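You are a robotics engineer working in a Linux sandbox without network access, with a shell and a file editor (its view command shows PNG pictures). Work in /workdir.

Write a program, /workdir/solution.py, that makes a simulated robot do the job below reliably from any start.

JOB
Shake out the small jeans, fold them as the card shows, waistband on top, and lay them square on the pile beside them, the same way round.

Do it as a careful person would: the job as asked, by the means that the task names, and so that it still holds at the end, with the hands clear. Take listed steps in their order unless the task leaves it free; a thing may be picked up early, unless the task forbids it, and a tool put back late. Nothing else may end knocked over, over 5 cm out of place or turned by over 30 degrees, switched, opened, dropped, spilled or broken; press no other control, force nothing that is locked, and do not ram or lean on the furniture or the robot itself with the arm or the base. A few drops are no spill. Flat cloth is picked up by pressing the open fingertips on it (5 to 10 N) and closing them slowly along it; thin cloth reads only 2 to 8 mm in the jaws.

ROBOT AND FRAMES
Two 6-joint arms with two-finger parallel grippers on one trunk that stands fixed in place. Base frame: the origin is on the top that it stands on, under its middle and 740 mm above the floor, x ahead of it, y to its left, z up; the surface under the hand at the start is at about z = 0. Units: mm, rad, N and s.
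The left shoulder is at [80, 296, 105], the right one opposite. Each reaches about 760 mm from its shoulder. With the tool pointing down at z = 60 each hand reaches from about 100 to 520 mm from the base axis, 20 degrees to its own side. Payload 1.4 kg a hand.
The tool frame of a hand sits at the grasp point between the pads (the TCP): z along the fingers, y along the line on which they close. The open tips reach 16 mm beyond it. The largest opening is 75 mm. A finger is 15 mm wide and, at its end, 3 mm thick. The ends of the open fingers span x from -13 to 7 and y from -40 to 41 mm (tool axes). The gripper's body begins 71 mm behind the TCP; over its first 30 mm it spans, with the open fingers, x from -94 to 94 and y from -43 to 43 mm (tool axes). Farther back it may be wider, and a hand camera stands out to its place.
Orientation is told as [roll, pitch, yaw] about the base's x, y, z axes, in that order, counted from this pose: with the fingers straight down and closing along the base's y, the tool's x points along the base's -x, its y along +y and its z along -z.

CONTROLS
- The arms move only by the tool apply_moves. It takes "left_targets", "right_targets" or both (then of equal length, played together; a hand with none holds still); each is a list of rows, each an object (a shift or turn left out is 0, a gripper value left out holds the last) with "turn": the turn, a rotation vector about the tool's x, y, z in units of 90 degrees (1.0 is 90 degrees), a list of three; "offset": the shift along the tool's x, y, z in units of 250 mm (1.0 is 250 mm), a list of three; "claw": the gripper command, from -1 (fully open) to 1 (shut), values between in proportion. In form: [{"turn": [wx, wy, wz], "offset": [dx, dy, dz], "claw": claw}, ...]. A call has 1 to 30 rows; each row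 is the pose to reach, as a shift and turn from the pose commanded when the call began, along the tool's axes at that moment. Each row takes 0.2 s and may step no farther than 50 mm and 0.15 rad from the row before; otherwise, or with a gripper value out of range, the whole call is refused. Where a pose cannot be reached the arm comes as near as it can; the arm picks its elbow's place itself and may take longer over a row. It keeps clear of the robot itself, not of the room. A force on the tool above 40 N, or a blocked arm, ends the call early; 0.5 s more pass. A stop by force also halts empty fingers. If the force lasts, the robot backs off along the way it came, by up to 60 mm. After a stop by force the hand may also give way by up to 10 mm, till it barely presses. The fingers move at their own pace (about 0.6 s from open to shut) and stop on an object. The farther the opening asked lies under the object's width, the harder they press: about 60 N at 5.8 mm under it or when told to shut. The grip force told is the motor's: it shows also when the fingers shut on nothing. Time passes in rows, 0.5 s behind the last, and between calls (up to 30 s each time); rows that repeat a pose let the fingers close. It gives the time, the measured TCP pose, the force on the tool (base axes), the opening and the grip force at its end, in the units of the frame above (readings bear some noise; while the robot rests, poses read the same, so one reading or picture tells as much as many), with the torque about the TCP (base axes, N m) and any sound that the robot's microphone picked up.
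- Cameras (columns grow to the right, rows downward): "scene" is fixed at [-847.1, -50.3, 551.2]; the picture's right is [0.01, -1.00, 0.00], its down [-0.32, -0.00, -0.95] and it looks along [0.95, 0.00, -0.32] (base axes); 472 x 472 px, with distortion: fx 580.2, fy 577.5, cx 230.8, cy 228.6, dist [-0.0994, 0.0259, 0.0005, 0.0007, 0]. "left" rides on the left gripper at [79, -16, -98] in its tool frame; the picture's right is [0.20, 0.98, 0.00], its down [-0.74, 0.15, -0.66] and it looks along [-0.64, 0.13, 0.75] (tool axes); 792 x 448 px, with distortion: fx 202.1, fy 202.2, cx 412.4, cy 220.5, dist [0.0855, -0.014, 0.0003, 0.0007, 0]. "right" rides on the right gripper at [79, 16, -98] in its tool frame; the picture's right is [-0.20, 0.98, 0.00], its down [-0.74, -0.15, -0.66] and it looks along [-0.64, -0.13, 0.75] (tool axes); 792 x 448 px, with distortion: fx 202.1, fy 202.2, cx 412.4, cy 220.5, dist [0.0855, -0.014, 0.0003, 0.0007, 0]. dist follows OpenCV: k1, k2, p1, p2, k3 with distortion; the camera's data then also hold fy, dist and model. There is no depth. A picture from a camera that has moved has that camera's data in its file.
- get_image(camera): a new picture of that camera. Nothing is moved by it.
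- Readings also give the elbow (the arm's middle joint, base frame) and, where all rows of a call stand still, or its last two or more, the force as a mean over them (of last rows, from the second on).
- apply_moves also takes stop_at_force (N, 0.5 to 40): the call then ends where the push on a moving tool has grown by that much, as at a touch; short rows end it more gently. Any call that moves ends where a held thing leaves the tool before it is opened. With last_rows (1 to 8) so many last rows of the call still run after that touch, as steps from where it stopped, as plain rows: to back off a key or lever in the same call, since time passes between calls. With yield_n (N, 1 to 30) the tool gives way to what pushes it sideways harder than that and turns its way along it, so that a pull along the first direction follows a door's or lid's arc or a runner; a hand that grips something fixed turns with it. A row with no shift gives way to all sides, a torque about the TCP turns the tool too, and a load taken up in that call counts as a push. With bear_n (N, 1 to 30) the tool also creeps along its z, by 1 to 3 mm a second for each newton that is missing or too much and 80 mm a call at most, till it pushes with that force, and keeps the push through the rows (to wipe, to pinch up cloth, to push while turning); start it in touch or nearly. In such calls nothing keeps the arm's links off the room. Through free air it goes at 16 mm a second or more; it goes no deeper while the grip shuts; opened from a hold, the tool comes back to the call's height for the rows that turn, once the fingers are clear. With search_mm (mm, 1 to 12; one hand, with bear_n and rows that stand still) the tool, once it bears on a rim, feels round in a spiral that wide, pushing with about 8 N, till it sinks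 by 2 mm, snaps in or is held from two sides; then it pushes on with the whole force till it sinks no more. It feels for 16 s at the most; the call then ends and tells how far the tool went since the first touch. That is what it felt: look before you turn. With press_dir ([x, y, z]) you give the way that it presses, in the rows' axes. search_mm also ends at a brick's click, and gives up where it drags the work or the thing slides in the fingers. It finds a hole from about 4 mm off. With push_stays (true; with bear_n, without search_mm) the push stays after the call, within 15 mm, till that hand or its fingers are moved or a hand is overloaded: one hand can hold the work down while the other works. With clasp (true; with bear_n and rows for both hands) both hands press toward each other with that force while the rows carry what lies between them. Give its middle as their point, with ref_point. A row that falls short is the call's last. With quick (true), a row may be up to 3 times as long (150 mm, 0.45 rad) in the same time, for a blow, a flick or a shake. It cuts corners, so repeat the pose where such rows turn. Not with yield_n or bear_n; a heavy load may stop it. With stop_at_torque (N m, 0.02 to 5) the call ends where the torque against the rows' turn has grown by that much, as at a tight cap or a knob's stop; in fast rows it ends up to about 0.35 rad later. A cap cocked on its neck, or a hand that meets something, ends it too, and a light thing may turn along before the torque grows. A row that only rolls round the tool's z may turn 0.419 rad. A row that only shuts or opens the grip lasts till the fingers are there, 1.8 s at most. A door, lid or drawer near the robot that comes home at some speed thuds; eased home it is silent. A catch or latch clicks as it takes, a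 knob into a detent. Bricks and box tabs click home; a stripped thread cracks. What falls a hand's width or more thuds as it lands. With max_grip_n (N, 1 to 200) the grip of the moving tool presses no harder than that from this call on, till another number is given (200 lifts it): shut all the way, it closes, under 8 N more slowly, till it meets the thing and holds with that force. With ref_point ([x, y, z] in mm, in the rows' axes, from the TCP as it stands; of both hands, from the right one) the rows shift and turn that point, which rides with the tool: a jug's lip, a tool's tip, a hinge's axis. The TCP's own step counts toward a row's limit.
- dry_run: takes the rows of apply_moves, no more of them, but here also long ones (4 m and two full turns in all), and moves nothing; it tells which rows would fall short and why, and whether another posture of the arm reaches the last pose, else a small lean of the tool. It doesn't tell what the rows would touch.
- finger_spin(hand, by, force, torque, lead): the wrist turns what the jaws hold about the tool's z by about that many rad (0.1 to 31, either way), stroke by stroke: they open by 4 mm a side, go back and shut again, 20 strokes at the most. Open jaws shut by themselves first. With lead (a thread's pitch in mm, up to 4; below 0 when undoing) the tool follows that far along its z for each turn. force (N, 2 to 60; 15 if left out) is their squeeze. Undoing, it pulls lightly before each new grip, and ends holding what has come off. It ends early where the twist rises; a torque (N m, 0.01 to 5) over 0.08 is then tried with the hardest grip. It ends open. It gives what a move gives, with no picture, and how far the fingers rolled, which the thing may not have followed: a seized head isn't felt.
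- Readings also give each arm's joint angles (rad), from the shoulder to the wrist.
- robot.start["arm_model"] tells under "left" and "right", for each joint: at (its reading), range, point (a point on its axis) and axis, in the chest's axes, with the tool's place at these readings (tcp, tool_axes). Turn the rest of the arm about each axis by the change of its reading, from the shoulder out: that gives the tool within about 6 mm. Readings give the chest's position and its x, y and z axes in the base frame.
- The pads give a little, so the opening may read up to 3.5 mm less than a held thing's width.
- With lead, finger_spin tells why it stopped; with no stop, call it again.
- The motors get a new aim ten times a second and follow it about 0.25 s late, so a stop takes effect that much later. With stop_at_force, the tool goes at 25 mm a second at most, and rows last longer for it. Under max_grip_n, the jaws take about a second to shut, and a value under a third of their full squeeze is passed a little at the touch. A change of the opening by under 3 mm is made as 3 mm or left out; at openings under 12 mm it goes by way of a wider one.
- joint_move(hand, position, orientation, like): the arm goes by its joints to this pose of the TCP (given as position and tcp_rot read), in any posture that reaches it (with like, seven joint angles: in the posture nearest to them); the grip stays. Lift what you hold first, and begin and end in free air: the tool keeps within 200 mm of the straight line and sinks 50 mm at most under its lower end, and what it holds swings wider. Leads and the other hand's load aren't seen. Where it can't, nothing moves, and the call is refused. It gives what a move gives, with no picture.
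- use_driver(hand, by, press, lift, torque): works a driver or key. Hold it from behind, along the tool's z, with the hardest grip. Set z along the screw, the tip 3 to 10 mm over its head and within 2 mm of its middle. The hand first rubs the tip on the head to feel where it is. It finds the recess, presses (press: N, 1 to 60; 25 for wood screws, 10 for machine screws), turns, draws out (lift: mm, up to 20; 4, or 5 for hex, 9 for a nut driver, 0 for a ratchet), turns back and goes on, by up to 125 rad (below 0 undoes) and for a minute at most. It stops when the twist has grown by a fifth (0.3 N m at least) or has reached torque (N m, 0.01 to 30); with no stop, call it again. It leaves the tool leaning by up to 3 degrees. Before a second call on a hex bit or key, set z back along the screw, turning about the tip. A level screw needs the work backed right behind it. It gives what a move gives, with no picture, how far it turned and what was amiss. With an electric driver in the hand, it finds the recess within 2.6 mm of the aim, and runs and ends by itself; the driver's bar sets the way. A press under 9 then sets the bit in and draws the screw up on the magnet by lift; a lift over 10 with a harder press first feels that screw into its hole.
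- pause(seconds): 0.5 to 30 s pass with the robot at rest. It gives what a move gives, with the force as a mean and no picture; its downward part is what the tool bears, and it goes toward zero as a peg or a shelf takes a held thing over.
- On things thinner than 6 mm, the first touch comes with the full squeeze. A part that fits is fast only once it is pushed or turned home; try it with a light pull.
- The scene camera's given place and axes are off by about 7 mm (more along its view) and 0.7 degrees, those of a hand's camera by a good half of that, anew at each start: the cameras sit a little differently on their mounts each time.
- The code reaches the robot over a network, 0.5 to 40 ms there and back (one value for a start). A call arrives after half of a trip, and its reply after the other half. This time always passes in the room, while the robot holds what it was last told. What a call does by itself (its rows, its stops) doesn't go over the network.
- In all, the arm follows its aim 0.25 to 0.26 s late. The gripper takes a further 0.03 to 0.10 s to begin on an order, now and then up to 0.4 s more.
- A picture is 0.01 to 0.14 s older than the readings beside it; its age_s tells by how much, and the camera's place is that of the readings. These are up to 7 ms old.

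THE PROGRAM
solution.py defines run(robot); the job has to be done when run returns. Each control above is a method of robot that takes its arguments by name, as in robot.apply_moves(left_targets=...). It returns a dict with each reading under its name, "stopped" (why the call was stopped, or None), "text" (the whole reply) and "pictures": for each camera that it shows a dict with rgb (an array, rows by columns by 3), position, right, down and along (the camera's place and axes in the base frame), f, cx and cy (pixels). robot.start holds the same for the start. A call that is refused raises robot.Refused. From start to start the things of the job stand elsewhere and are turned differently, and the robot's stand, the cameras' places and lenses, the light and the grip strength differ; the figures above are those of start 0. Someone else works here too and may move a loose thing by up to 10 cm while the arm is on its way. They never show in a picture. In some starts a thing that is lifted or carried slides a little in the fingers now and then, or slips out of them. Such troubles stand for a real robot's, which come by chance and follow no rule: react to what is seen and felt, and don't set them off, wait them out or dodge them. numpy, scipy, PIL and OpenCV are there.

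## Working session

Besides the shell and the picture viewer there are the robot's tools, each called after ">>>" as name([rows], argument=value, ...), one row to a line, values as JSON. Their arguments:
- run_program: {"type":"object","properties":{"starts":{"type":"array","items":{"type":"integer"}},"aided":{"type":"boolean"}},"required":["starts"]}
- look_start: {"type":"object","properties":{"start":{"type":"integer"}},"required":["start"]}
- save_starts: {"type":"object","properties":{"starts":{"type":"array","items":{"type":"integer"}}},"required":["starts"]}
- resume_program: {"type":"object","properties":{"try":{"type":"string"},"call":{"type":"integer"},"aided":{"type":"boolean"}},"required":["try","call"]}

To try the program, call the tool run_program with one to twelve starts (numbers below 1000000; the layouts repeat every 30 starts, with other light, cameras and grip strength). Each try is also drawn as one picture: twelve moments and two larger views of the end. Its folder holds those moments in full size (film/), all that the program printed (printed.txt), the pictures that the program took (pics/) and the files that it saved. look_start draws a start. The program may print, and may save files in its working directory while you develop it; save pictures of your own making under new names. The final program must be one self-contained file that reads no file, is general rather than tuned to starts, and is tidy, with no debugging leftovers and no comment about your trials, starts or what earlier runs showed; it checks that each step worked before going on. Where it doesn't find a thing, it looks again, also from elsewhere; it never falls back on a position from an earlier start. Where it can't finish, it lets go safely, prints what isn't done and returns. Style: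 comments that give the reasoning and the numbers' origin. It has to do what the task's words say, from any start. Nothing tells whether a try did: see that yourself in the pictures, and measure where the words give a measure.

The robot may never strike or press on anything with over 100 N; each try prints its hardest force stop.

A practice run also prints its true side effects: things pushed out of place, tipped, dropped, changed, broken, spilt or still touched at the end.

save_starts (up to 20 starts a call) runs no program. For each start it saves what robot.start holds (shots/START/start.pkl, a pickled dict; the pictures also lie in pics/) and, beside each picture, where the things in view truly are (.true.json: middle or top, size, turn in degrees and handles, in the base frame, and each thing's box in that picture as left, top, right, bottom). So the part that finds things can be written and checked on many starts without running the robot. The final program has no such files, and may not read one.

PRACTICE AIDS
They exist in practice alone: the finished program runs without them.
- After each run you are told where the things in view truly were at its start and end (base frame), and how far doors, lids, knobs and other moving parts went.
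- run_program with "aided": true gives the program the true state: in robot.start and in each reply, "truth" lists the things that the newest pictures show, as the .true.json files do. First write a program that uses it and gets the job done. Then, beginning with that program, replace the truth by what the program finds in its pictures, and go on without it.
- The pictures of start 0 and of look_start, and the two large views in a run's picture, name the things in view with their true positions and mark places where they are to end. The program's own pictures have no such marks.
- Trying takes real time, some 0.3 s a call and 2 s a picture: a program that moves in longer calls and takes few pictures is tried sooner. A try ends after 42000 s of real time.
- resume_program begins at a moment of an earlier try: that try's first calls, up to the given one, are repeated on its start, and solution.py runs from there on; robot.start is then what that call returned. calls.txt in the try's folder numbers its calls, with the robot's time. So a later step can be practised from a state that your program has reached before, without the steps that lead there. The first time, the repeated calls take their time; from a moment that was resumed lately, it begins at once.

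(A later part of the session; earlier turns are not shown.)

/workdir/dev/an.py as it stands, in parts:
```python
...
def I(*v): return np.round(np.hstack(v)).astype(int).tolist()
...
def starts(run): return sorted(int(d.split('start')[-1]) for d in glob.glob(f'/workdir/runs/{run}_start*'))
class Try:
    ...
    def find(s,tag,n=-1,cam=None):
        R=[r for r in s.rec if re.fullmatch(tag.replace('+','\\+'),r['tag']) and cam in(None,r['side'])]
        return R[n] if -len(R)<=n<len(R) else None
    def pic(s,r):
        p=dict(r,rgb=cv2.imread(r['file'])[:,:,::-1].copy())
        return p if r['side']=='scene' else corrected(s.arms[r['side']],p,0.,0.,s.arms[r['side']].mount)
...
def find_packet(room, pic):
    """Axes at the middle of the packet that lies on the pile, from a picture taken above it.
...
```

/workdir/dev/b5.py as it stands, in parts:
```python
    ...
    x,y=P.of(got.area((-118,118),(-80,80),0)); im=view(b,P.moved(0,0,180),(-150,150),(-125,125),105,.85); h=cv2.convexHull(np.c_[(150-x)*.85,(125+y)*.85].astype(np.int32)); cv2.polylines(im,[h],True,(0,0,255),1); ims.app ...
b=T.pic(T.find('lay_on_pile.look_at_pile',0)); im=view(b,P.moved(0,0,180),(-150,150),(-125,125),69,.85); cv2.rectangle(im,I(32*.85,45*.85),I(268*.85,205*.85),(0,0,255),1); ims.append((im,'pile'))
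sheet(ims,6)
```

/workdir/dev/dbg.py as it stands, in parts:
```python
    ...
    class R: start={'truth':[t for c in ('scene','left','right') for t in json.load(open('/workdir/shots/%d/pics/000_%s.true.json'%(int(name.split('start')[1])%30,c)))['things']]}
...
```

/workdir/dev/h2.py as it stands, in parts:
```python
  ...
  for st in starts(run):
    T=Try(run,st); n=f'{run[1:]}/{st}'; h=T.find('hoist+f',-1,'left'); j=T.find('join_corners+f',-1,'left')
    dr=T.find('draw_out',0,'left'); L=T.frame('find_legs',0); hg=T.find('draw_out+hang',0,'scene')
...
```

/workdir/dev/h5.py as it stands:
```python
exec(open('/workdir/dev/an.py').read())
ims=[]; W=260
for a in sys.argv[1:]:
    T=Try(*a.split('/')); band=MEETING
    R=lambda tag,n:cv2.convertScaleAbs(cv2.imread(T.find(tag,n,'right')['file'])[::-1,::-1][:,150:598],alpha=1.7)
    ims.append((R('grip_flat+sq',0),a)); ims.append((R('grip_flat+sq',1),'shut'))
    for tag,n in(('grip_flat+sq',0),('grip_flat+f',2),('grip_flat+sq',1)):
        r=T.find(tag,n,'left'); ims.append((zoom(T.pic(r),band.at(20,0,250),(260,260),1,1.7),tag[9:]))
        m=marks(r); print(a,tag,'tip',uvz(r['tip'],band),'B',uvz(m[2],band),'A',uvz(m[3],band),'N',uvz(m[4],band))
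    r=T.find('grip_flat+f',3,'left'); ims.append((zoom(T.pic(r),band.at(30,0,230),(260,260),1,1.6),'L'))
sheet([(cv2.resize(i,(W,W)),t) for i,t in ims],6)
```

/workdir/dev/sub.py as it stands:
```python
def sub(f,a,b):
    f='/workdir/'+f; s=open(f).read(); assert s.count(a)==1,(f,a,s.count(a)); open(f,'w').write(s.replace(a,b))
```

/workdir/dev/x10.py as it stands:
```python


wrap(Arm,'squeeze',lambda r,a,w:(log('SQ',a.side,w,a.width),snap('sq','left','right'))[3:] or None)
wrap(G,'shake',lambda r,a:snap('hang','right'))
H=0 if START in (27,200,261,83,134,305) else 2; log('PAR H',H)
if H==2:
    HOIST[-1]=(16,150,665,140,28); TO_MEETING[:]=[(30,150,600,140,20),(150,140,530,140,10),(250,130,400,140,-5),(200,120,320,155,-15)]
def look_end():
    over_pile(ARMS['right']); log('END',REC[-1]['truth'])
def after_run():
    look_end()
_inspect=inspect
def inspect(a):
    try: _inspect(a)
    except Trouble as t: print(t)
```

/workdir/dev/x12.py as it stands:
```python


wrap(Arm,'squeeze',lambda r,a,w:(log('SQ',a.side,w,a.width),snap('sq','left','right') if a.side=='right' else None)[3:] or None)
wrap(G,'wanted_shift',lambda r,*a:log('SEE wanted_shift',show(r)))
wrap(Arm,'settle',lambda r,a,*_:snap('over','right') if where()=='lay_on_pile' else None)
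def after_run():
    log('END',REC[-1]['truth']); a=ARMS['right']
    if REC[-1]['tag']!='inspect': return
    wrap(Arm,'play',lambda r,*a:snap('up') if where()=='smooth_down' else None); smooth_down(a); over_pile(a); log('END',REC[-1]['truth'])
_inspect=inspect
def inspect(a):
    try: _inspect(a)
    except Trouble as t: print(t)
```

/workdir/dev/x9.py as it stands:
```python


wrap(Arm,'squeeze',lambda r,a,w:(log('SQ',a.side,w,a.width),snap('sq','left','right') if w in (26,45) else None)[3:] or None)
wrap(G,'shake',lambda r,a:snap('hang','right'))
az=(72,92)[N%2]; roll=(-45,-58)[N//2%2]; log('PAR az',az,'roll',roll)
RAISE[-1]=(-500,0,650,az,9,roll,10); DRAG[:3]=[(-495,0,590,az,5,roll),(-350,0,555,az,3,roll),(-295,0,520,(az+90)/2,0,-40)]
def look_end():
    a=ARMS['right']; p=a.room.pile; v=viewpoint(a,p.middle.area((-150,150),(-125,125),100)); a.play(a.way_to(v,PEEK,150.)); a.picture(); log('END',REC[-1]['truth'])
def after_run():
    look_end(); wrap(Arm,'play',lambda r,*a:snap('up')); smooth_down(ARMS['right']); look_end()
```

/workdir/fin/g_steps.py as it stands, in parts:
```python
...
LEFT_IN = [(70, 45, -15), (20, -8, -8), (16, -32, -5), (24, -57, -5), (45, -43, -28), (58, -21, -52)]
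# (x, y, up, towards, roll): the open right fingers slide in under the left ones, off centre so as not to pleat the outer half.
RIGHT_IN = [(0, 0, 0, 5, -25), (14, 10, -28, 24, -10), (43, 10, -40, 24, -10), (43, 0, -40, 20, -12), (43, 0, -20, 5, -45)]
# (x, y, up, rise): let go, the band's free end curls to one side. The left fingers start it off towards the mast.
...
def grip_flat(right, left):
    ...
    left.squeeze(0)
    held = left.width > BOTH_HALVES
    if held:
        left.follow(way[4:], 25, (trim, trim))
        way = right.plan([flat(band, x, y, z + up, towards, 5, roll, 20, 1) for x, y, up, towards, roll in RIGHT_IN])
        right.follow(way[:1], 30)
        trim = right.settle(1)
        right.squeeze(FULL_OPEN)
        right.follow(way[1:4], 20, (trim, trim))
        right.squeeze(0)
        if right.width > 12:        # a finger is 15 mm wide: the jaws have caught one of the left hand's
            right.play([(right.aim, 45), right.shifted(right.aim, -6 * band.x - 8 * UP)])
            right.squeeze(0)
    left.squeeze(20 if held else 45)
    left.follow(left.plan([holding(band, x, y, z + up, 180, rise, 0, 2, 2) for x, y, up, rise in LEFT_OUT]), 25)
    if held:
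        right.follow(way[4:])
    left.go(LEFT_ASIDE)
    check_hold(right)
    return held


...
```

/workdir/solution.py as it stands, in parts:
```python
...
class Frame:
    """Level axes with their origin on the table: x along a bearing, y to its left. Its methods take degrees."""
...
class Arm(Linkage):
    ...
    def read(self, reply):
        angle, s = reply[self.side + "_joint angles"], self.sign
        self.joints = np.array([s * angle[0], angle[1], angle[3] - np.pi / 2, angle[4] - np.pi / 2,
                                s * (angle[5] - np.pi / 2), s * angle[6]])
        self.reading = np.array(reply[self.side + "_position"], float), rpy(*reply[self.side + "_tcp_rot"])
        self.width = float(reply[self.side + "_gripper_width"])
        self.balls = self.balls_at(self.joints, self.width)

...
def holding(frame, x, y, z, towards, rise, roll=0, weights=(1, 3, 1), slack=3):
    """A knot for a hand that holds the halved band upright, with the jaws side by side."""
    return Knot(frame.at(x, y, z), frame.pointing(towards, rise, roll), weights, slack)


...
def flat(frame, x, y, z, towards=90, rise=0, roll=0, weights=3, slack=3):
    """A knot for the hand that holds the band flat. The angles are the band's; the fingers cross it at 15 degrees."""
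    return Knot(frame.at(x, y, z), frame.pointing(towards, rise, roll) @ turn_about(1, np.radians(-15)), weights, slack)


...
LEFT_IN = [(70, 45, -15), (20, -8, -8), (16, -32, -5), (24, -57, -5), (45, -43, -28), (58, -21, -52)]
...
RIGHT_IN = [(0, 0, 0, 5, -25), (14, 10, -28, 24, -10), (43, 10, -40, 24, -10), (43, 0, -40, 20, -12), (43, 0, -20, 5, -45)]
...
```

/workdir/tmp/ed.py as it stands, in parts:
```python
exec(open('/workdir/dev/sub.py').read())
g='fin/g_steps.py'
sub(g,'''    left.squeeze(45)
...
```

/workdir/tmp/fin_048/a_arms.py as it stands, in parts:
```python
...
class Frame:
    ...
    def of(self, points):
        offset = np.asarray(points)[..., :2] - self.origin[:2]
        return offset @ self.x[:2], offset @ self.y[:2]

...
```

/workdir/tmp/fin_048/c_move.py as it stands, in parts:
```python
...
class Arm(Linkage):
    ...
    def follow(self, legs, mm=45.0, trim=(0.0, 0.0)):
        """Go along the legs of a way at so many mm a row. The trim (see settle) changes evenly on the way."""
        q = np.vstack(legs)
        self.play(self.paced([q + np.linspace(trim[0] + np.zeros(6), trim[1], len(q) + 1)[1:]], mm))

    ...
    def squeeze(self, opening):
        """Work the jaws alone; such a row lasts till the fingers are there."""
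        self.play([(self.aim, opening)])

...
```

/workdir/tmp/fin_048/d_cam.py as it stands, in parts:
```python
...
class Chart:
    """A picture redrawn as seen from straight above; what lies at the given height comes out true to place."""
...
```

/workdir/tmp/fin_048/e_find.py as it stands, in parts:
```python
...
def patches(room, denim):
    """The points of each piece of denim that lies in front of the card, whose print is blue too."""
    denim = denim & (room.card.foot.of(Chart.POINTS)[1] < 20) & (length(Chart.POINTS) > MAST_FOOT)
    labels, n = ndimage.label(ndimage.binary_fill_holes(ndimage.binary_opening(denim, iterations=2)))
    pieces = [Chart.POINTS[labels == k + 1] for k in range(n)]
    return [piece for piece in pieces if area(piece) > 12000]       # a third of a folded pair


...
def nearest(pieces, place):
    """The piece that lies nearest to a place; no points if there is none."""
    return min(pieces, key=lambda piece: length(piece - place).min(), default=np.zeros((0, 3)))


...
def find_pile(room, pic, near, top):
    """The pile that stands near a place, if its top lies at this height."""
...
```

View /workdir/tmp/a.png

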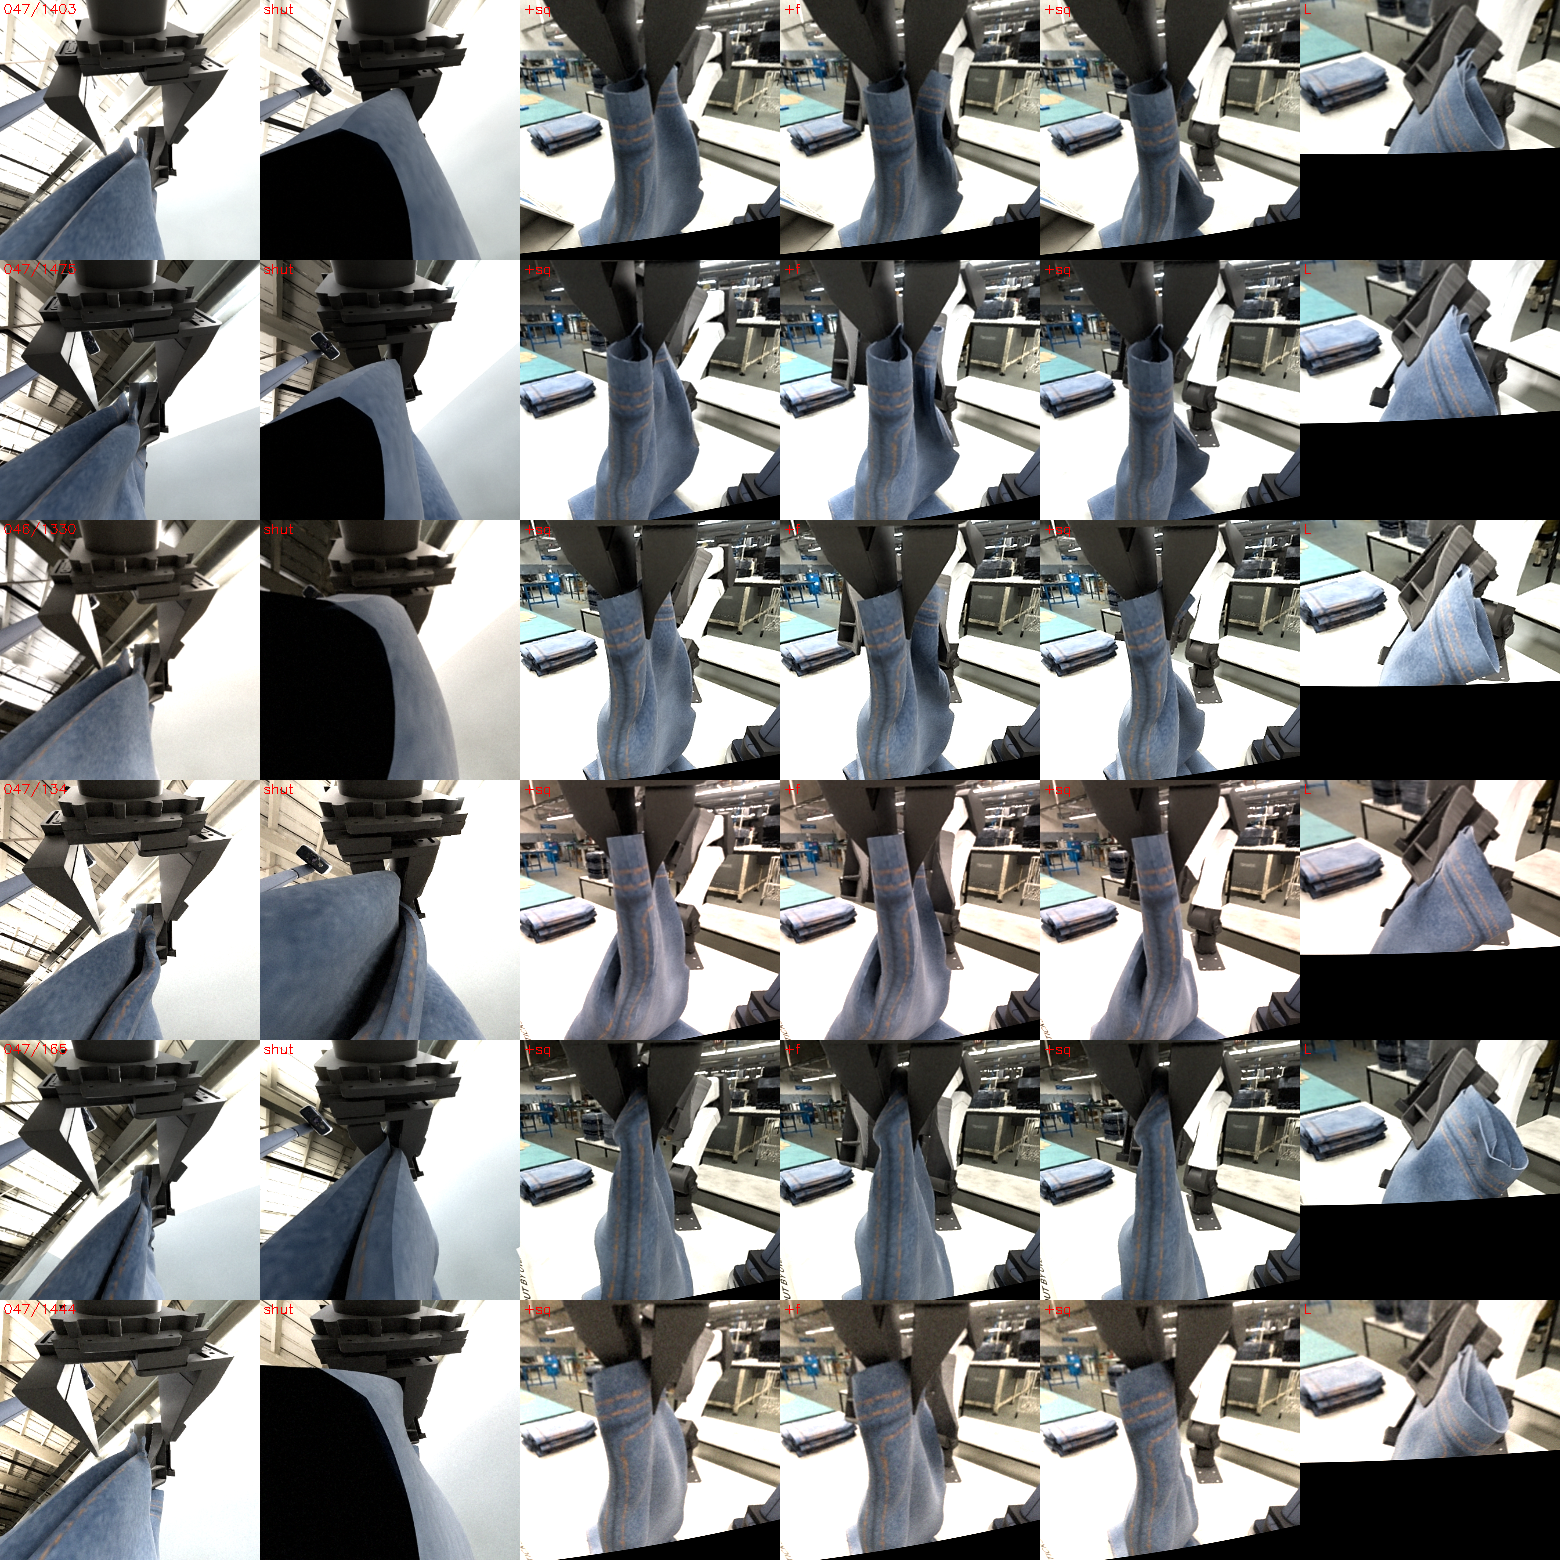

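```bash
cd /workdir; grep -n "RIGHT_IN" dev/x9.py dev/x10.py dev/x11.py dev/x12.py dev/g_steps_v1.txt runs/036_start27/solution.py runs/037_start27/solution.py | cut -c1-330; python3 - <<'E'
exec(open('/workdir/dev/an.py').read())
band=Frame((0,0),0)
for x,y,up,tw,roll in RIGHT_IN:
    k=flat(band,x,y,up,tw,5,roll); R=k.turn
    print((x,y,up,tw,roll),'tips',I(k.tip+37.5*R[:,1]),I(k.tip-37.5*R[:,1]),'z',R[:,2].round(2).tolist(),'cam',I(k.tip+R@[88,16,-120]),'body',I(k.tip+R@[0,0,-87]))
for x,up,rise in LEFT_IN[-1:]:
    k=holding(band,x,0,up,180,rise); print(I(k.tip+k.turn@[-13,0,0]),I(k.tip+k.turn@[7,0,0]))
E
cat dev/r2.py | head -30; cat dev/dbg.py | head -30
```

```text
dev/x11.py:6:RIGHT_IN[:]=[(0,0,5,-25),(14,-26,20,-25),(43,-36,20,-22),(43,-20,5,-45)]
dev/x11.py:8:    LEFT_IN[3:]=[(33,-68,-5),(58,-49,-28),(74,-21,-52)]; RIGHT_IN[:]=[(0,0,5,-25),(14,-26,20,-28),(60,-36,20,-28),(60,-20,5,-45)]
runs/036_start27/solution.py:1139:RIGHT_IN = [(0, 0, 5, -25), (12, -30, 10, -35), (43, -40, 10, -35), (43, -40, 0, -30)]
runs/036_start27/solution.py:1155:        way = right.plan([flat(band, x, 0, z + up, towards, 5, roll, 20, 1) for x, up, towards, roll in RIGHT_IN])
runs/037_start27/solution.py:1163:RIGHT_IN = [(0, 0, 5, -25), (14, -28, 20, -12), (43, -40, 20, -12), (43, -20, 5, -45)]
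runs/037_start27/solution.py:1180:        way = right.plan([flat(band, x, 0, z + up, towards, 5, roll, 20, 1) for x, up, towards, roll in RIGHT_IN])
(0, 0, 0, 5, -25) tips [-2, 34, -16] [2, -34, 16] z [0.93, 0.19, 0.32] cam [-80, -42, -120] body [-81, -17, -28]
(14, 10, -28, 24, -10) tips [-1, 44, -34] [29, -24, -22] z [0.84, 0.42, 0.34] cam [-60, -28, -153] body [-59, -27, -57]
(43, 10, -40, 24, -10) tips [28, 44, -46] [58, -24, -34] z [0.84, 0.42, 0.34] cam [-31, -28, -165] body [-30, -27, -69]
(43, 0, -40, 20, -12) tips [31, 35, -48] [55, -35, -32] z [0.87, 0.37, 0.34] cam [-32, -36, -165] body [-32, -32, -69]
(43, 0, -20, 5, -45) tips [43, 27, -46] [43, -27, 6] z [0.93, 0.26, 0.27] cam [-35, -78, -121] body [-38, -23, -43]
[48, 0, -13] [64, 0, -25]

def resumed112(robot):
    rig=Rig(robot)
    BIAS['right']=np.array([0,1.39003747e-03,-1.88148188e-03,-2.27665118e-02,-5.80600289e-02,5.78500531e-02]); SHIFT['right']=np.array([-5.869,-12.241,2.189]); rig.mount=np.array([3.997,.152,-2.95,3.446e-03,1.325e-03,8.68e-04])
    if 'fake' not in os.getcwd():
        for s,q in (('left',PARK_LEFT),('right',np.array(VIEWS['centre'],float))): rig.aim[s]=q; rig.sent[s]=as_read(s,q)
    rig.opening['right']=14.
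    a=heading(D(-49)); rig.room.card=(np.array([532.,-91])-96.5*left_of(a),a); rig.room.pile=(np.array([494.,-481]),heading(D(45)),123,98,77)
    return rig
@guarded
def run(robot):
    rig=resumed112(robot); V=run_no()
    rig.go('left',watch(rig,'left',(290,-200,330),np.array([250,130,420.])),opening=14.)
    if robot.start['t']>80 or V==99:
        c1,c2=np.array([343.,-223]),np.array([366.,-134]); out=-left_of(unit(c2-c1)); e=np.array([355.,-178])+out*6
        up=lambda F:[(np.array([300,-170,300.]),facing(bearing(out),D(30))@F,(1,.1,.1),10),(np.array([250,-130,650.]),facing(bearing(out),D(100))@F,(2,.1,.1),10)]
        q,i=hook(rig,'right',e,out,(22,40)[V%2],4,up)
        rig.follow({'right':q[:i[0]+1]}); snaps(rig); rig.follow({'right':q[i[0]:]}); shake(rig,'right',n=2); snaps(rig)
        return
    c1,c2=np.array([278.,-334]),np.array([360.,-139]); n=left_of(unit(c2-c1)); g=np.array([303.,-226]); out=bearing(-n); lean=D((0,35)[V%2]); ax=(4,2,2)
    C=lambda dip:pointing(out,D(-dip))
    q,i=glide(rig,'right',[(at_height(g,5),C(90),30,1),(at_height(g,45),C(90),20,1),(at_height(g,90),C(85),(4,1,1),4),(at_height(g,160),C(80),ax,4),(at_height(g+10*n,280),C(60),ax,6),(at_height(g+30*n,400),C(40),ax,10),(at_height(g+50*n,520),C(30),ax,10),(at_height(g+70*n,625),C(25),ax,5)],start=None,grip=turn_about(1,lean),tag='ridge')
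    pinch(rig,'right',q,70.); a=0
    for b in i[3:]:
        rig.follow({'right':q[a:b+1]}); snaps(rig); a=b
    shake(rig,'right',n=2); snaps(rig)

import time, os, pickle
T0=time.time()
LOG=open('log.txt','w')
def log(*a):
    print(*a, file=LOG, flush=True)
CALLS=[0]; COST=[0]; SHOWN=['right']
def note(rig, tag, reply=None):
    CALLS[0]+=1
    if reply is not None:
        rig.truth=reply.get('truth') or getattr(rig,'truth',None)
        cam=list(reply['pictures'])[0]
        if cam in SIDES: CAMS.append(dict(reply['pictures'][cam],rgb=0,side=cam,joints=rig.joints(cam))); keep_cams(rig)
        t=[t for t in reply.get('truth') or [] if t['name']=='small jeans']
        log(CALLS[0],'pic',cam,*([{k:np.round(t[0][k]).astype(int).tolist() for k in ('top_z','own_corners','neck')}|{'open':t[0].get('lies_open')}] if t else []))
        return
    L = rig.last
    log(CALLS[0], tag, 't', L['t'], 'wall', round(time.time()-T0), *[f"| tip {np.round(rig.tip(s)).astype(int).tolist()} F {np.round(rig.force(s),1).tolist()} w {rig.width(s)}" for s in SHOWN], L['stopped'] or '', *[l for l in L['text'].split('\n') if 'reach' in l or 'sound' in l or 'heard' in l])
def variant():
    return int(os.getcwd().split('start')[-1].split('_')[0])//30
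def true_room(rig):
    for t in rig.robot.start.get('truth') or []:
        if 'card' in t['name']:
            a=heading(np.radians(t['yaw'])); rig.room.card=(np.array(t['centre'][:2])-96.5*left_of(a),a)
        if 'folded' in t['name'] and t['centre'][2]>60:
            rig.room.pile=(np.array(t['centre'][:2]),heading(np.radians(t['yaw']+90)),123,98,77)
def jeans_truth(rig):
    return [t for t in (getattr(rig,'truth',None) or rig.robot.start['truth']) if t['name']=='small jeans'][0]
D=np.radians
VIEWS=dict(band=[-0.62,-0.4,0,-0.22,-0.25,1.9],left=[0.5,-0.4,0,-0.22,-0.25,1.9],right=[-0.35,-0.4,0,-0.22,-0.25,1.9],mid0=[0.19,-0.37,0.19,-0.15,-0.62,0.25],pile=[-0.67,0.48,-0.82,-0.52,-0.63,1.45],centre=[0.05,-0.4,0,-0.22,-0.25,1.9])
```

```bash
cd /workdir; cat > dev/h6.py <<'E'
# dev runs: end measures
exec(open('/workdir/dev/an.py').read())
X=[]
for run in sys.argv[1:]:
  for st in starts(run):
    T=Try(run,st); r=T.find('inspect',-1,'right')
    if r is None: continue
    T.room.pile=None; pile=find_pile(T.room,T.pic(T.find('lay_on_pile.look_at_pile',0)),T.pile.origin,69.)
    if pile is None: continue
    T.room.pile=pile; p=T.pic(r); pts=nearest(patches(T.room,Chart(p,100.).denim),pile.middle.origin); x,y=pile.middle.of(pts); F=find_packet(T.room,p); t=r['truth']
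    X.append(np.r_[np.percentile(x,[.2,99.8]),np.percentile(y,[.2,99.8]),np.degrees(F.angle-pile.middle.angle),T.pile.of(t['centre']),t['top_z'],t['neck'][2]])
    print('%8s'%f'{run[1:]}/{st}',I(X[-1]))
print({k:v for k,v in t.items() if k!='box'}); print(r['pile'][0])
X=np.array(X); print(X.mean(0),np.median(X,0),X.std(0))
E
python3 dev/h6.py 046 047
```

```text
  46/119 [-114, 126, -82, 98, -3, 8, -1, 125, 94]
  46/126 [-117, 119, -74, 90, -4, 16, 1, 116, 90]
  46/134 [-126, 132, -96, 90, 6, 5, -9, 118, 89]
  46/221 [-117, 137, -110, 90, 4, 11, -5, 123, 91]
  46/352 [-122, 124, -79, 89, 2, 4, 6, 123, 90]
  46/691 [-118, 128, -79, 87, 0, 10, 4, 123, 91]
  46/797 [-130, 126, -76, 110, -3, 9, 11, 116, 94]
 46/1020 [-123, 117, -79, 95, -2, 8, 6, 126, 87]
 46/1206 [-112, 132, -85, 89, 2, 14, 0, 122, 91]
 46/1299 [-111, 133, -81, 89, 2, 13, 4, 124, 85]
 46/1330 [-121, 131, -83, 89, -1, 14, -3, 122, 83]
 46/1361 [-120, 126, -82, 90, 2, 6, 4, 119, 86]
   47/48 [-102, 128, -76, 92, -4, 12, 11, 129, 79]
   47/86 [-131, 111, -81, 90, 2, -3, 6, 124, 88]
  47/119 [-114, 127, -74, 90, -1, 12, 6, 120, 93]
  47/134 [-130, 128, -84, 92, 2, 6, -1, 117, 81]
  47/165 [-117, 133, -84, 88, 2, 11, -3, 133, 117]
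  47/221 [-123, 135, -94, 88, 6, 9, -2, 119, 81]
  47/287 [-124, 106, -77, 89, -2, 4, 7, 119, 80]
  47/294 [-119, 119, -82, 90, 0, 4, -1, 132, 123]
  47/797 [-106, 142, -76, 104, -2, 25, 12, 133, 91]
 47/1403 [-120, 123, -80, 90, 1, 6, 1, 123, 104]
 47/1444 [-125, 121, -75, 93, -2, 4, 8, 119, 95]
 47/1475 [-126, 111, -80, 94, 1, -3, 1, 127, 103]
{'name': 'small jeans', 'centre': [491.0, -482.0, 92.0], 'corners': [[513.0, -354.0, 90.0], [353.0, -519.0, 91.0], [461.0, -629.0, 95.0], [612.0, -456.0, 111.0]], 'top_z': 127.0, 'own_corners': [[423.0, -497.0, 79.0], [431.0, -506.0, 82.0], [539.0, -387.0, 109.0], [524.0, -386.0, 99.0]], 'lies_open': 0.22, 'neck': [611.0, -457.0, 103.0]}
{'name': 'folded small jeans', 'centre': [494.0, -481.0, 64.0], 'size': [186.0, 241.0, 26.0], 'yaw': -45.0, 'tilt': 0, 'foot_top_z': [52.0, 77.0]}
[-119.5  125.6  -82.    91.9    0.3    8.5    2.6  123.    91.9] [-120.   126.4  -80.5   90.     0.5    8.5    2.5  123.    90.5] [ 7.1  8.5  7.9  5.2  2.8  5.8  5.2  4.9 10.5]
```

```bash
cd /workdir; python3 - <<'E'
exec(open('dev/sub.py').read())
f='fin/g_steps.py'
sub(f,"""# (x, y, up, towards, roll): the open right fingers slide in under the left ones, off centre so as not to pleat the outer half.
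RIGHT_IN = [(0, 0, 0, 5, -25), (14, 10, -28, 24, -10), (43, 10, -40, 24, -10), (43, 0, -40, 20, -12), (43, 0, -20, 5, -45)]""",
"""# (x, y, up, towards, roll): the halves flare apart below the band, and a fingertip would catch on their edges. So the
# open right fingers first go along the top of the band, and only then down its faces, to below the left ones.
RIGHT_IN = [(0, 0, 0, 5, -25), (4, 13, 2, 10, -14), (34, 13, -4, 20, -10), (43, 10, -40, 24, -10), (43, 0, -40, 20, -12),
            (43, 0, -20, 5, -45)]""")
sub(f,"""        right.follow(way[1:4], 20, (trim, trim))
        right.squeeze(0)
""","""        right.follow(way[1:-1], 14, (trim, trim))
        for opening in (0, 20, 0):      # sweeping the halves together shifts them; eased, they drop back into line
            right.squeeze(opening)
""")
sub(f,"        right.follow(way[4:])\n","        right.follow(way[-1:])\n")
E
dev/mk.sh tail x19; cat dev/dry.sh; C=150 dev/dry.sh 9 23 2>&1 | grep -E "grip_flat|crash|Not done|reach" | head -40
```

```text
#!/bin/bash
# dry.sh s1 s2 : kinematic dry runs
cd /workdir; for s in "$@"; do python3 dev/fake.py $s & done; wait
for s in "$@"; do echo "== $s"; grep -v "  move\|^PIC\|^HELD\|^SEE\|^CAL" tmp/fake_start$s/log.txt | cut -c1-${C:-300}; grep "  move" tmp/fake_start$s/log.txt | tail -1; grep -o "cpu [0-9.]*" tmp/fake_start$s/log.txt | awk '{s+=$2} END {print "cpu",s}'; done
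  plan grip_flat gap [107] tip [0, 0, 1, 0, 0, 0] turn ['1/2/2', '2/4/4', '6/5/5', '3/7/7', '3/7/7', '1/8/8']
  plan grip_flat gap [59] tip [0, 0, 0, 0, 0, 0] turn ['1/1/2', '1/0/1', '1/0/1', '3/1/3', '0/1/1', '2/1/2']
  plan grip_flat gap [60] tip [0, 0, 0, 0, 0, 0, 0] turn ['4/9/9', '4/3/5', '0/1/1', '2/1/2', '4/2/4', '3/2/3', '3/1/3']
  plan grip_flat gap [22] tip [0, 0, 0, 0, 0] turn ['0/1/1', '4/2/4', '9/5/10', '17/12/21', '9/22/23']
  plan grip_flat gap [107] tip [0, 0, 1, 0, 0, 0] turn ['1/2/2', '2/4/4', '6/5/5', '3/7/7', '3/7/7', '1/8/8']
  plan grip_flat gap [59] tip [0, 0, 0, 0, 0, 0] turn ['1/1/2', '1/0/1', '1/0/1', '3/1/3', '0/1/1', '2/1/2']
  plan grip_flat gap [60] tip [0, 0, 0, 0, 0, 0, 0] turn ['4/9/9', '4/3/5', '0/1/1', '2/1/2', '4/2/4', '3/2/3', '3/1/3']
  plan grip_flat gap [22] tip [0, 0, 0, 0, 0] turn ['0/1/1', '4/2/4', '9/5/10', '17/12/21', '9/22/23']
```

>>> run_program(starts=[1779,1403,1475,1330,1500,1531,1593,1841,797,221,48,165], aided=true)

```text
start 1779: the program ran to its end; ended at 228 s after 158 calls; force stops 0; side effects: none; picture: runs/049_start1779/film.png
truly, at the start (base frame, mm): small jeans middle [249.0, -150.0, 19.0], its own corners (two of the hem, then the upper outer ends) [[153.0, -425.0, 10.0], [329.0, -208.0, 5.0], [317.0, -208.0, 8.0], [255.0, -108.0, 2.0]], the middle of its top edge [340.0, -115.0, 3.0], 39% lying open; folded small jeans middle [494.0, -481.0, 64.0], turned -45.0 degrees; folded small jeans middle [484.0, -484.0, 39.0], turned -44.0 degrees; folded small jeans middle [495.0, -481.0, 13.0], turned -46.0 degrees; jeans folding card middle [442.0, 65.0, 133.0], turned -44.0 degrees
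truly, at the end (base frame, mm): small jeans middle [494.0, -479.0, 92.0], its own corners (two of the hem, then the upper outer ends) [[436.0, -488.0, 79.0], [442.0, -481.0, 84.0], [562.0, -384.0, 107.0], [539.0, -389.0, 102.0]], the middle of its top edge [624.0, -453.0, 84.0], 23% lying open; folded small jeans middle [494.0, -481.0, 64.0], turned -45.0 degrees; folded small jeans middle [484.0, -484.0, 39.0], turned -44.0 degrees; folded small jeans middle [495.0, -481.0, 13.0], turned -46.0 degrees; jeans folding card middle [442.0, 65.0, 133.0], turned -44.0 degrees

start 1403: the program ran to its end; ended at 225 s after 147 calls; force stops 0; side effects: none; picture: runs/049_start1403/film.png
truly, at the start (base frame, mm): small jeans middle [217.0, -116.0, 19.0], its own corners (two of the hem, then the upper outer ends) [[184.0, -405.0, 10.0], [308.0, -154.0, 5.0], [296.0, -157.0, 8.0], [213.0, -73.0, 2.0]], the middle of its top edge [298.0, -62.0, 3.0], 39% lying open; folded small jeans middle [494.0, -481.0, 64.0], turned -45.0 degrees; folded small jeans middle [484.0, -484.0, 39.0], turned -44.0 degrees; jeans folding card middle [556.0, -111.0, 133.0], turned -32.0 degrees; folded small jeans middle [495.0, -481.0, 13.0], turned -46.0 degrees
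truly, at the end (base frame, mm): small jeans middle [501.0, -469.0, 91.0], its own corners (two of the hem, then the upper outer ends) [[428.0, -483.0, 79.0], [434.0, -474.0, 84.0], [562.0, -372.0, 107.0], [547.0, -377.0, 100.0]], the middle of its top edge [636.0, -443.0, 88.0], 23% lying open; folded small jeans middle [494.0, -481.0, 64.0], turned -45.0 degrees; folded small jeans middle [484.0, -484.0, 39.0], turned -44.0 degrees; folded small jeans middle [495.0, -481.0, 13.0], turned -46.0 degrees

start 1475: the program ran to its end; ended at 248 s after 169 calls; force stops 0; side effects: none; picture: runs/049_start1475/film.png
truly, at the start (base frame, mm): small jeans middle [214.0, -103.0, 19.0], its own corners (two of the hem, then the upper outer ends) [[251.0, -392.0, 10.0], [312.0, -119.0, 5.0], [301.0, -125.0, 8.0], [200.0, -63.0, 2.0]], the middle of its top edge [280.0, -31.0, 3.0], 39% lying open; folded small jeans middle [494.0, -481.0, 64.0], turned -45.0 degrees; folded small jeans middle [484.0, -484.0, 39.0], turned -44.0 degrees; folded small jeans middle [495.0, -481.0, 13.0], turned -46.0 degrees; jeans folding card middle [491.0, -3.0, 133.0], turned -49.0 degrees
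truly, at the end (base frame, mm): small jeans middle [484.0, -480.0, 92.0], its own corners (two of the hem, then the upper outer ends) [[417.0, -497.0, 79.0], [410.0, -502.0, 79.0], [539.0, -374.0, 110.0], [530.0, -383.0, 99.0]], the middle of its top edge [619.0, -448.0, 89.0], 22% lying open; folded small jeans middle [494.0, -481.0, 64.0], turned -45.0 degrees; folded small jeans middle [484.0, -484.0, 39.0], turned -44.0 degrees; folded small jeans middle [495.0, -481.0, 13.0], turned -46.0 degrees; jeans folding card middle [491.0, -3.0, 133.0], turned -49.0 degrees

start 1330: the program ran to its end; ended at 227 s after 152 calls; force stops 0; side effects: none; picture: runs/049_start1330/film.png
truly, at the start (base frame, mm): small jeans middle [197.0, -152.0, 19.0], its own corners (two of the hem, then the upper outer ends) [[236.0, -440.0, 10.0], [295.0, -167.0, 5.0], [284.0, -173.0, 8.0], [183.0, -111.0, 2.0]], the middle of its top edge [263.0, -80.0, 3.0], 39% lying open; folded small jeans middle [494.0, -481.0, 64.0], turned -45.0 degrees; folded small jeans middle [484.0, -484.0, 39.0], turned -44.0 degrees; folded small jeans middle [495.0, -481.0, 13.0], turned -46.0 degrees; jeans folding card middle [477.0, 41.0, 133.0], turned -43.0 degrees
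truly, at the end (base frame, mm): small jeans middle [497.0, -478.0, 92.0], its own corners (two of the hem, then the upper outer ends) [[435.0, -487.0, 81.0], [446.0, -499.0, 81.0], [544.0, -375.0, 112.0], [539.0, -391.0, 99.0]], the middle of its top edge [626.0, -452.0, 93.0], 22% lying open; folded small jeans middle [494.0, -481.0, 64.0], turned -45.0 degrees; folded small jeans middle [484.0, -484.0, 39.0], turned -44.0 degrees; folded small jeans middle [495.0, -481.0, 13.0], turned -46.0 degrees; jeans folding card middle [477.0, 41.0, 133.0], turned -43.0 degrees

start 1500: the program ran to its end; ended at 245 s after 167 calls; force stops 0; side effects: none; picture: runs/049_start1500/film.png
truly, at the start (base frame, mm): small jeans middle [211.0, -97.0, 19.0], its own corners (two of the hem, then the upper outer ends) [[241.0, -387.0, 9.0], [308.0, -116.0, 5.0], [297.0, -121.0, 8.0], [198.0, -57.0, 2.0]], the middle of its top edge [279.0, -27.0, 3.0], 39% lying open; folded small jeans middle [459.0, -445.0, 64.0], turned -45.0 degrees; folded small jeans middle [449.0, -448.0, 39.0], turned -44.0 degrees; folded small jeans middle [460.0, -445.0, 13.0], turned -46.0 degrees; jeans folding card middle [509.0, -61.0, 133.0], turned -51.0 degrees
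truly, at the end (base frame, mm): small jeans middle [506.0, -353.0, 69.0], its own corners (two of the hem, then the upper outer ends) [[428.0, -349.0, 84.0], [435.0, -392.0, 78.0], [538.0, -253.0, 28.0], [538.0, -274.0, 2.0]], the middle of its top edge [627.0, -329.0, 8.0], 19% lying open; folded small jeans middle [459.0, -445.0, 64.0], turned -45.0 degrees; folded small jeans middle [449.0, -448.0, 39.0], turned -44.0 degrees; folded small jeans middle [460.0, -445.0, 13.0], turned -46.0 degrees; jeans folding card middle [509.0, -61.0, 133.0], turned -51.0 degrees
the jeans don't lie like the others

start 1531: the program ran to its end; ended at 232 s after 152 calls; force stops 0; side effects: none; picture: runs/049_start1531/film.png
truly, at the start (base frame, mm): small jeans middle [201.0, -115.0, 19.0], its own corners (two of the hem, then the upper outer ends) [[120.0, -395.0, 10.0], [284.0, -168.0, 5.0], [272.0, -169.0, 8.0], [204.0, -72.0, 2.0]], the middle of its top edge [290.0, -75.0, 3.0], 39% lying open; folded small jeans middle [494.0, -481.0, 64.0], turned -45.0 degrees; folded small jeans middle [484.0, -484.0, 39.0], turned -44.0 degrees; folded small jeans middle [495.0, -481.0, 13.0], turned -46.0 degrees; jeans folding card middle [471.0, 2.0, 133.0], turned -45.0 degrees
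truly, at the end (base frame, mm): small jeans middle [505.0, -476.0, 93.0], its own corners (two of the hem, then the upper outer ends) [[444.0, -468.0, 79.0], [454.0, -477.0, 83.0], [534.0, -364.0, 117.0], [536.0, -375.0, 98.0]], the middle of its top edge [623.0, -425.0, 113.0], 22% lying open; folded small jeans middle [494.0, -481.0, 64.0], turned -45.0 degrees; folded small jeans middle [484.0, -484.0, 39.0], turned -44.0 degrees; folded small jeans middle [495.0, -481.0, 13.0], turned -46.0 degrees; jeans folding card middle [471.0, 2.0, 133.0], turned -45.0 degrees

start 1593: the program ran to its end; ended at 232 s after 156 calls; force stops 0; side effects: none; picture: runs/049_start1593/film.png
truly, at the start (base frame, mm): small jeans middle [235.0, -140.0, 19.0], its own corners (two of the hem, then the upper outer ends) [[274.0, -428.0, 10.0], [332.0, -155.0, 5.0], [322.0, -161.0, 8.0], [221.0, -99.0, 2.0]], the middle of its top edge [300.0, -68.0, 3.0], 39% lying open; folded small jeans middle [494.0, -481.0, 64.0], turned -45.0 degrees; folded small jeans middle [484.0, -484.0, 39.0], turned -44.0 degrees; folded small jeans middle [495.0, -481.0, 13.0], turned -46.0 degrees; jeans folding card middle [386.0, 21.0, 133.0], turned -43.0 degrees
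truly, at the end (base frame, mm): small jeans middle [503.0, -474.0, 92.0], its own corners (two of the hem, then the upper outer ends) [[441.0, -495.0, 79.0], [441.0, -478.0, 81.0], [547.0, -362.0, 107.0], [542.0, -382.0, 100.0]], the middle of its top edge [629.0, -435.0, 89.0], 22% lying open; folded small jeans middle [494.0, -481.0, 64.0], turned -45.0 degrees; folded small jeans middle [484.0, -484.0, 39.0], turned -44.0 degrees; folded small jeans middle [495.0, -481.0, 13.0], turned -46.0 degrees; jeans folding card middle [392.0, 29.0, 133.0], turned -42.0 degrees

start 1841: the program ran to its end; ended at 229 s after 157 calls; force stops 0; side effects: none; picture: runs/049_start1841/film.png
truly, at the start (base frame, mm): small jeans middle [210.0, -84.0, 19.0], its own corners (two of the hem, then the upper outer ends) [[161.0, -371.0, 10.0], [299.0, -128.0, 5.0], [287.0, -130.0, 8.0], [209.0, -41.0, 2.0]], the middle of its top edge [294.0, -35.0, 3.0], 39% lying open; folded small jeans middle [494.0, -481.0, 64.0], turned -45.0 degrees; jeans folding card middle [552.0, -133.0, 133.0], turned -48.0 degrees; folded small jeans middle [484.0, -484.0, 39.0], turned -44.0 degrees; folded small jeans middle [495.0, -481.0, 13.0], turned -46.0 degrees
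truly, at the end (base frame, mm): small jeans middle [501.0, -483.0, 91.0], its own corners (two of the hem, then the upper outer ends) [[425.0, -485.0, 79.0], [429.0, -488.0, 84.0], [555.0, -379.0, 111.0], [528.0, -383.0, 106.0]], the middle of its top edge [627.0, -440.0, 79.0], 23% lying open; folded small jeans middle [494.0, -481.0, 64.0], turned -45.0 degrees; folded small jeans middle [484.0, -484.0, 39.0], turned -44.0 degrees; folded small jeans middle [495.0, -481.0, 13.0], turned -46.0 degrees

start 797: the program ran to its end; ended at 224 s after 152 calls; force stops 0; side effects: none; picture: runs/049_start797/film.png
truly, at the start (base frame, mm): small jeans middle [213.0, -70.0, 19.0], its own corners (two of the hem, then the upper outer ends) [[182.0, -359.0, 10.0], [305.0, -108.0, 5.0], [293.0, -111.0, 8.0], [209.0, -27.0, 2.0]], the middle of its top edge [294.0, -16.0, 3.0], 39% lying open; folded small jeans middle [494.0, -481.0, 64.0], turned -45.0 degrees; folded small jeans middle [484.0, -484.0, 39.0], turned -44.0 degrees; folded small jeans middle [495.0, -481.0, 13.0], turned -46.0 degrees; jeans folding card middle [514.0, -49.0, 133.0], turned -52.0 degrees
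truly, at the end (base frame, mm): small jeans middle [493.0, -479.0, 92.0], its own corners (two of the hem, then the upper outer ends) [[434.0, -486.0, 79.0], [430.0, -490.0, 81.0], [543.0, -374.0, 108.0], [541.0, -382.0, 98.0]], the middle of its top edge [624.0, -445.0, 89.0], 23% lying open; folded small jeans middle [494.0, -481.0, 64.0], turned -45.0 degrees; folded small jeans middle [484.0, -484.0, 39.0], turned -44.0 degrees; folded small jeans middle [495.0, -481.0, 13.0], turned -46.0 degrees; jeans folding card middle [514.0, -49.0, 133.0], turned -52.0 degrees

start 221: the program ran to its end; ended at 230 s after 159 calls; force stops 0; side effects: none; picture: runs/049_start221/film.png
truly, at the start (base frame, mm): small jeans middle [210.0, -84.0, 19.0], its own corners (two of the hem, then the upper outer ends) [[161.0, -371.0, 10.0], [299.0, -128.0, 5.0], [287.0, -130.0, 8.0], [209.0, -41.0, 2.0]], the middle of its top edge [294.0, -35.0, 3.0], 39% lying open; folded small jeans middle [494.0, -481.0, 64.0], turned -45.0 degrees; jeans folding card middle [552.0, -133.0, 133.0], turned -48.0 degrees; folded small jeans middle [484.0, -484.0, 39.0], turned -44.0 degrees; folded small jeans middle [495.0, -481.0, 13.0], turned -46.0 degrees
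truly, at the end (base frame, mm): small jeans middle [505.0, -475.0, 92.0], its own corners (two of the hem, then the upper outer ends) [[431.0, -486.0, 80.0], [449.0, -491.0, 84.0], [543.0, -371.0, 112.0], [543.0, -378.0, 100.0]], the middle of its top edge [632.0, -438.0, 94.0], 23% lying open; folded small jeans middle [494.0, -481.0, 64.0], turned -45.0 degrees; folded small jeans middle [484.0, -484.0, 39.0], turned -44.0 degrees; folded small jeans middle [495.0, -481.0, 13.0], turned -46.0 degrees

start 48: the program ran to its end; ended at 229 s after 153 calls; force stops 0; side effects: none; picture: runs/049_start48/film.png
truly, at the start (base frame, mm): small jeans middle [207.0, -163.0, 19.0], its own corners (two of the hem, then the upper outer ends) [[234.0, -453.0, 10.0], [304.0, -182.0, 5.0], [293.0, -188.0, 8.0], [194.0, -122.0, 2.0]], the middle of its top edge [275.0, -94.0, 3.0], 39% lying open; folded small jeans middle [494.0, -481.0, 64.0], turned -45.0 degrees; folded small jeans middle [484.0, -484.0, 39.0], turned -44.0 degrees; folded small jeans middle [495.0, -481.0, 13.0], turned -46.0 degrees; jeans folding card middle [532.0, -3.0, 133.0], turned -45.0 degrees
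truly, at the end (base frame, mm): small jeans middle [496.0, -473.0, 93.0], its own corners (two of the hem, then the upper outer ends) [[446.0, -482.0, 79.0], [456.0, -480.0, 85.0], [549.0, -386.0, 106.0], [537.0, -393.0, 99.0]], the middle of its top edge [599.0, -439.0, 86.0], 23% lying open; folded small jeans middle [494.0, -481.0, 64.0], turned -45.0 degrees; folded small jeans middle [484.0, -484.0, 39.0], turned -44.0 degrees; folded small jeans middle [495.0, -481.0, 13.0], turned -46.0 degrees; jeans folding card middle [532.0, -3.0, 133.0], turned -45.0 degrees

start 165: the program ran to its end; ended at 220 s after 152 calls; force stops 0; side effects: none; picture: runs/049_start165/film.png
truly, at the start (base frame, mm): small jeans middle [214.0, -73.0, 19.0], its own corners (two of the hem, then the upper outer ends) [[195.0, -364.0, 10.0], [306.0, -107.0, 5.0], [295.0, -111.0, 8.0], [208.0, -31.0, 2.0]], the middle of its top edge [292.0, -16.0, 3.0], 39% lying open; folded small jeans middle [494.0, -481.0, 64.0], turned -45.0 degrees; folded small jeans middle [484.0, -484.0, 39.0], turned -44.0 degrees; folded small jeans middle [495.0, -481.0, 13.0], turned -46.0 degrees; jeans folding card middle [425.0, 17.0, 133.0], turned -55.0 degrees
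truly, at the end (base frame, mm): small jeans middle [499.0, -476.0, 91.0], its own corners (two of the hem, then the upper outer ends) [[442.0, -483.0, 79.0], [438.0, -468.0, 80.0], [551.0, -376.0, 111.0], [533.0, -384.0, 103.0]], the middle of its top edge [628.0, -443.0, 87.0], 23% lying open; folded small jeans middle [494.0, -481.0, 64.0], turned -45.0 degrees; folded small jeans middle [484.0, -484.0, 39.0], turned -44.0 degrees; folded small jeans middle [495.0, -481.0, 13.0], turned -46.0 degrees; jeans folding card middle [431.0, 22.0, 133.0], turned -54.0 degrees
```

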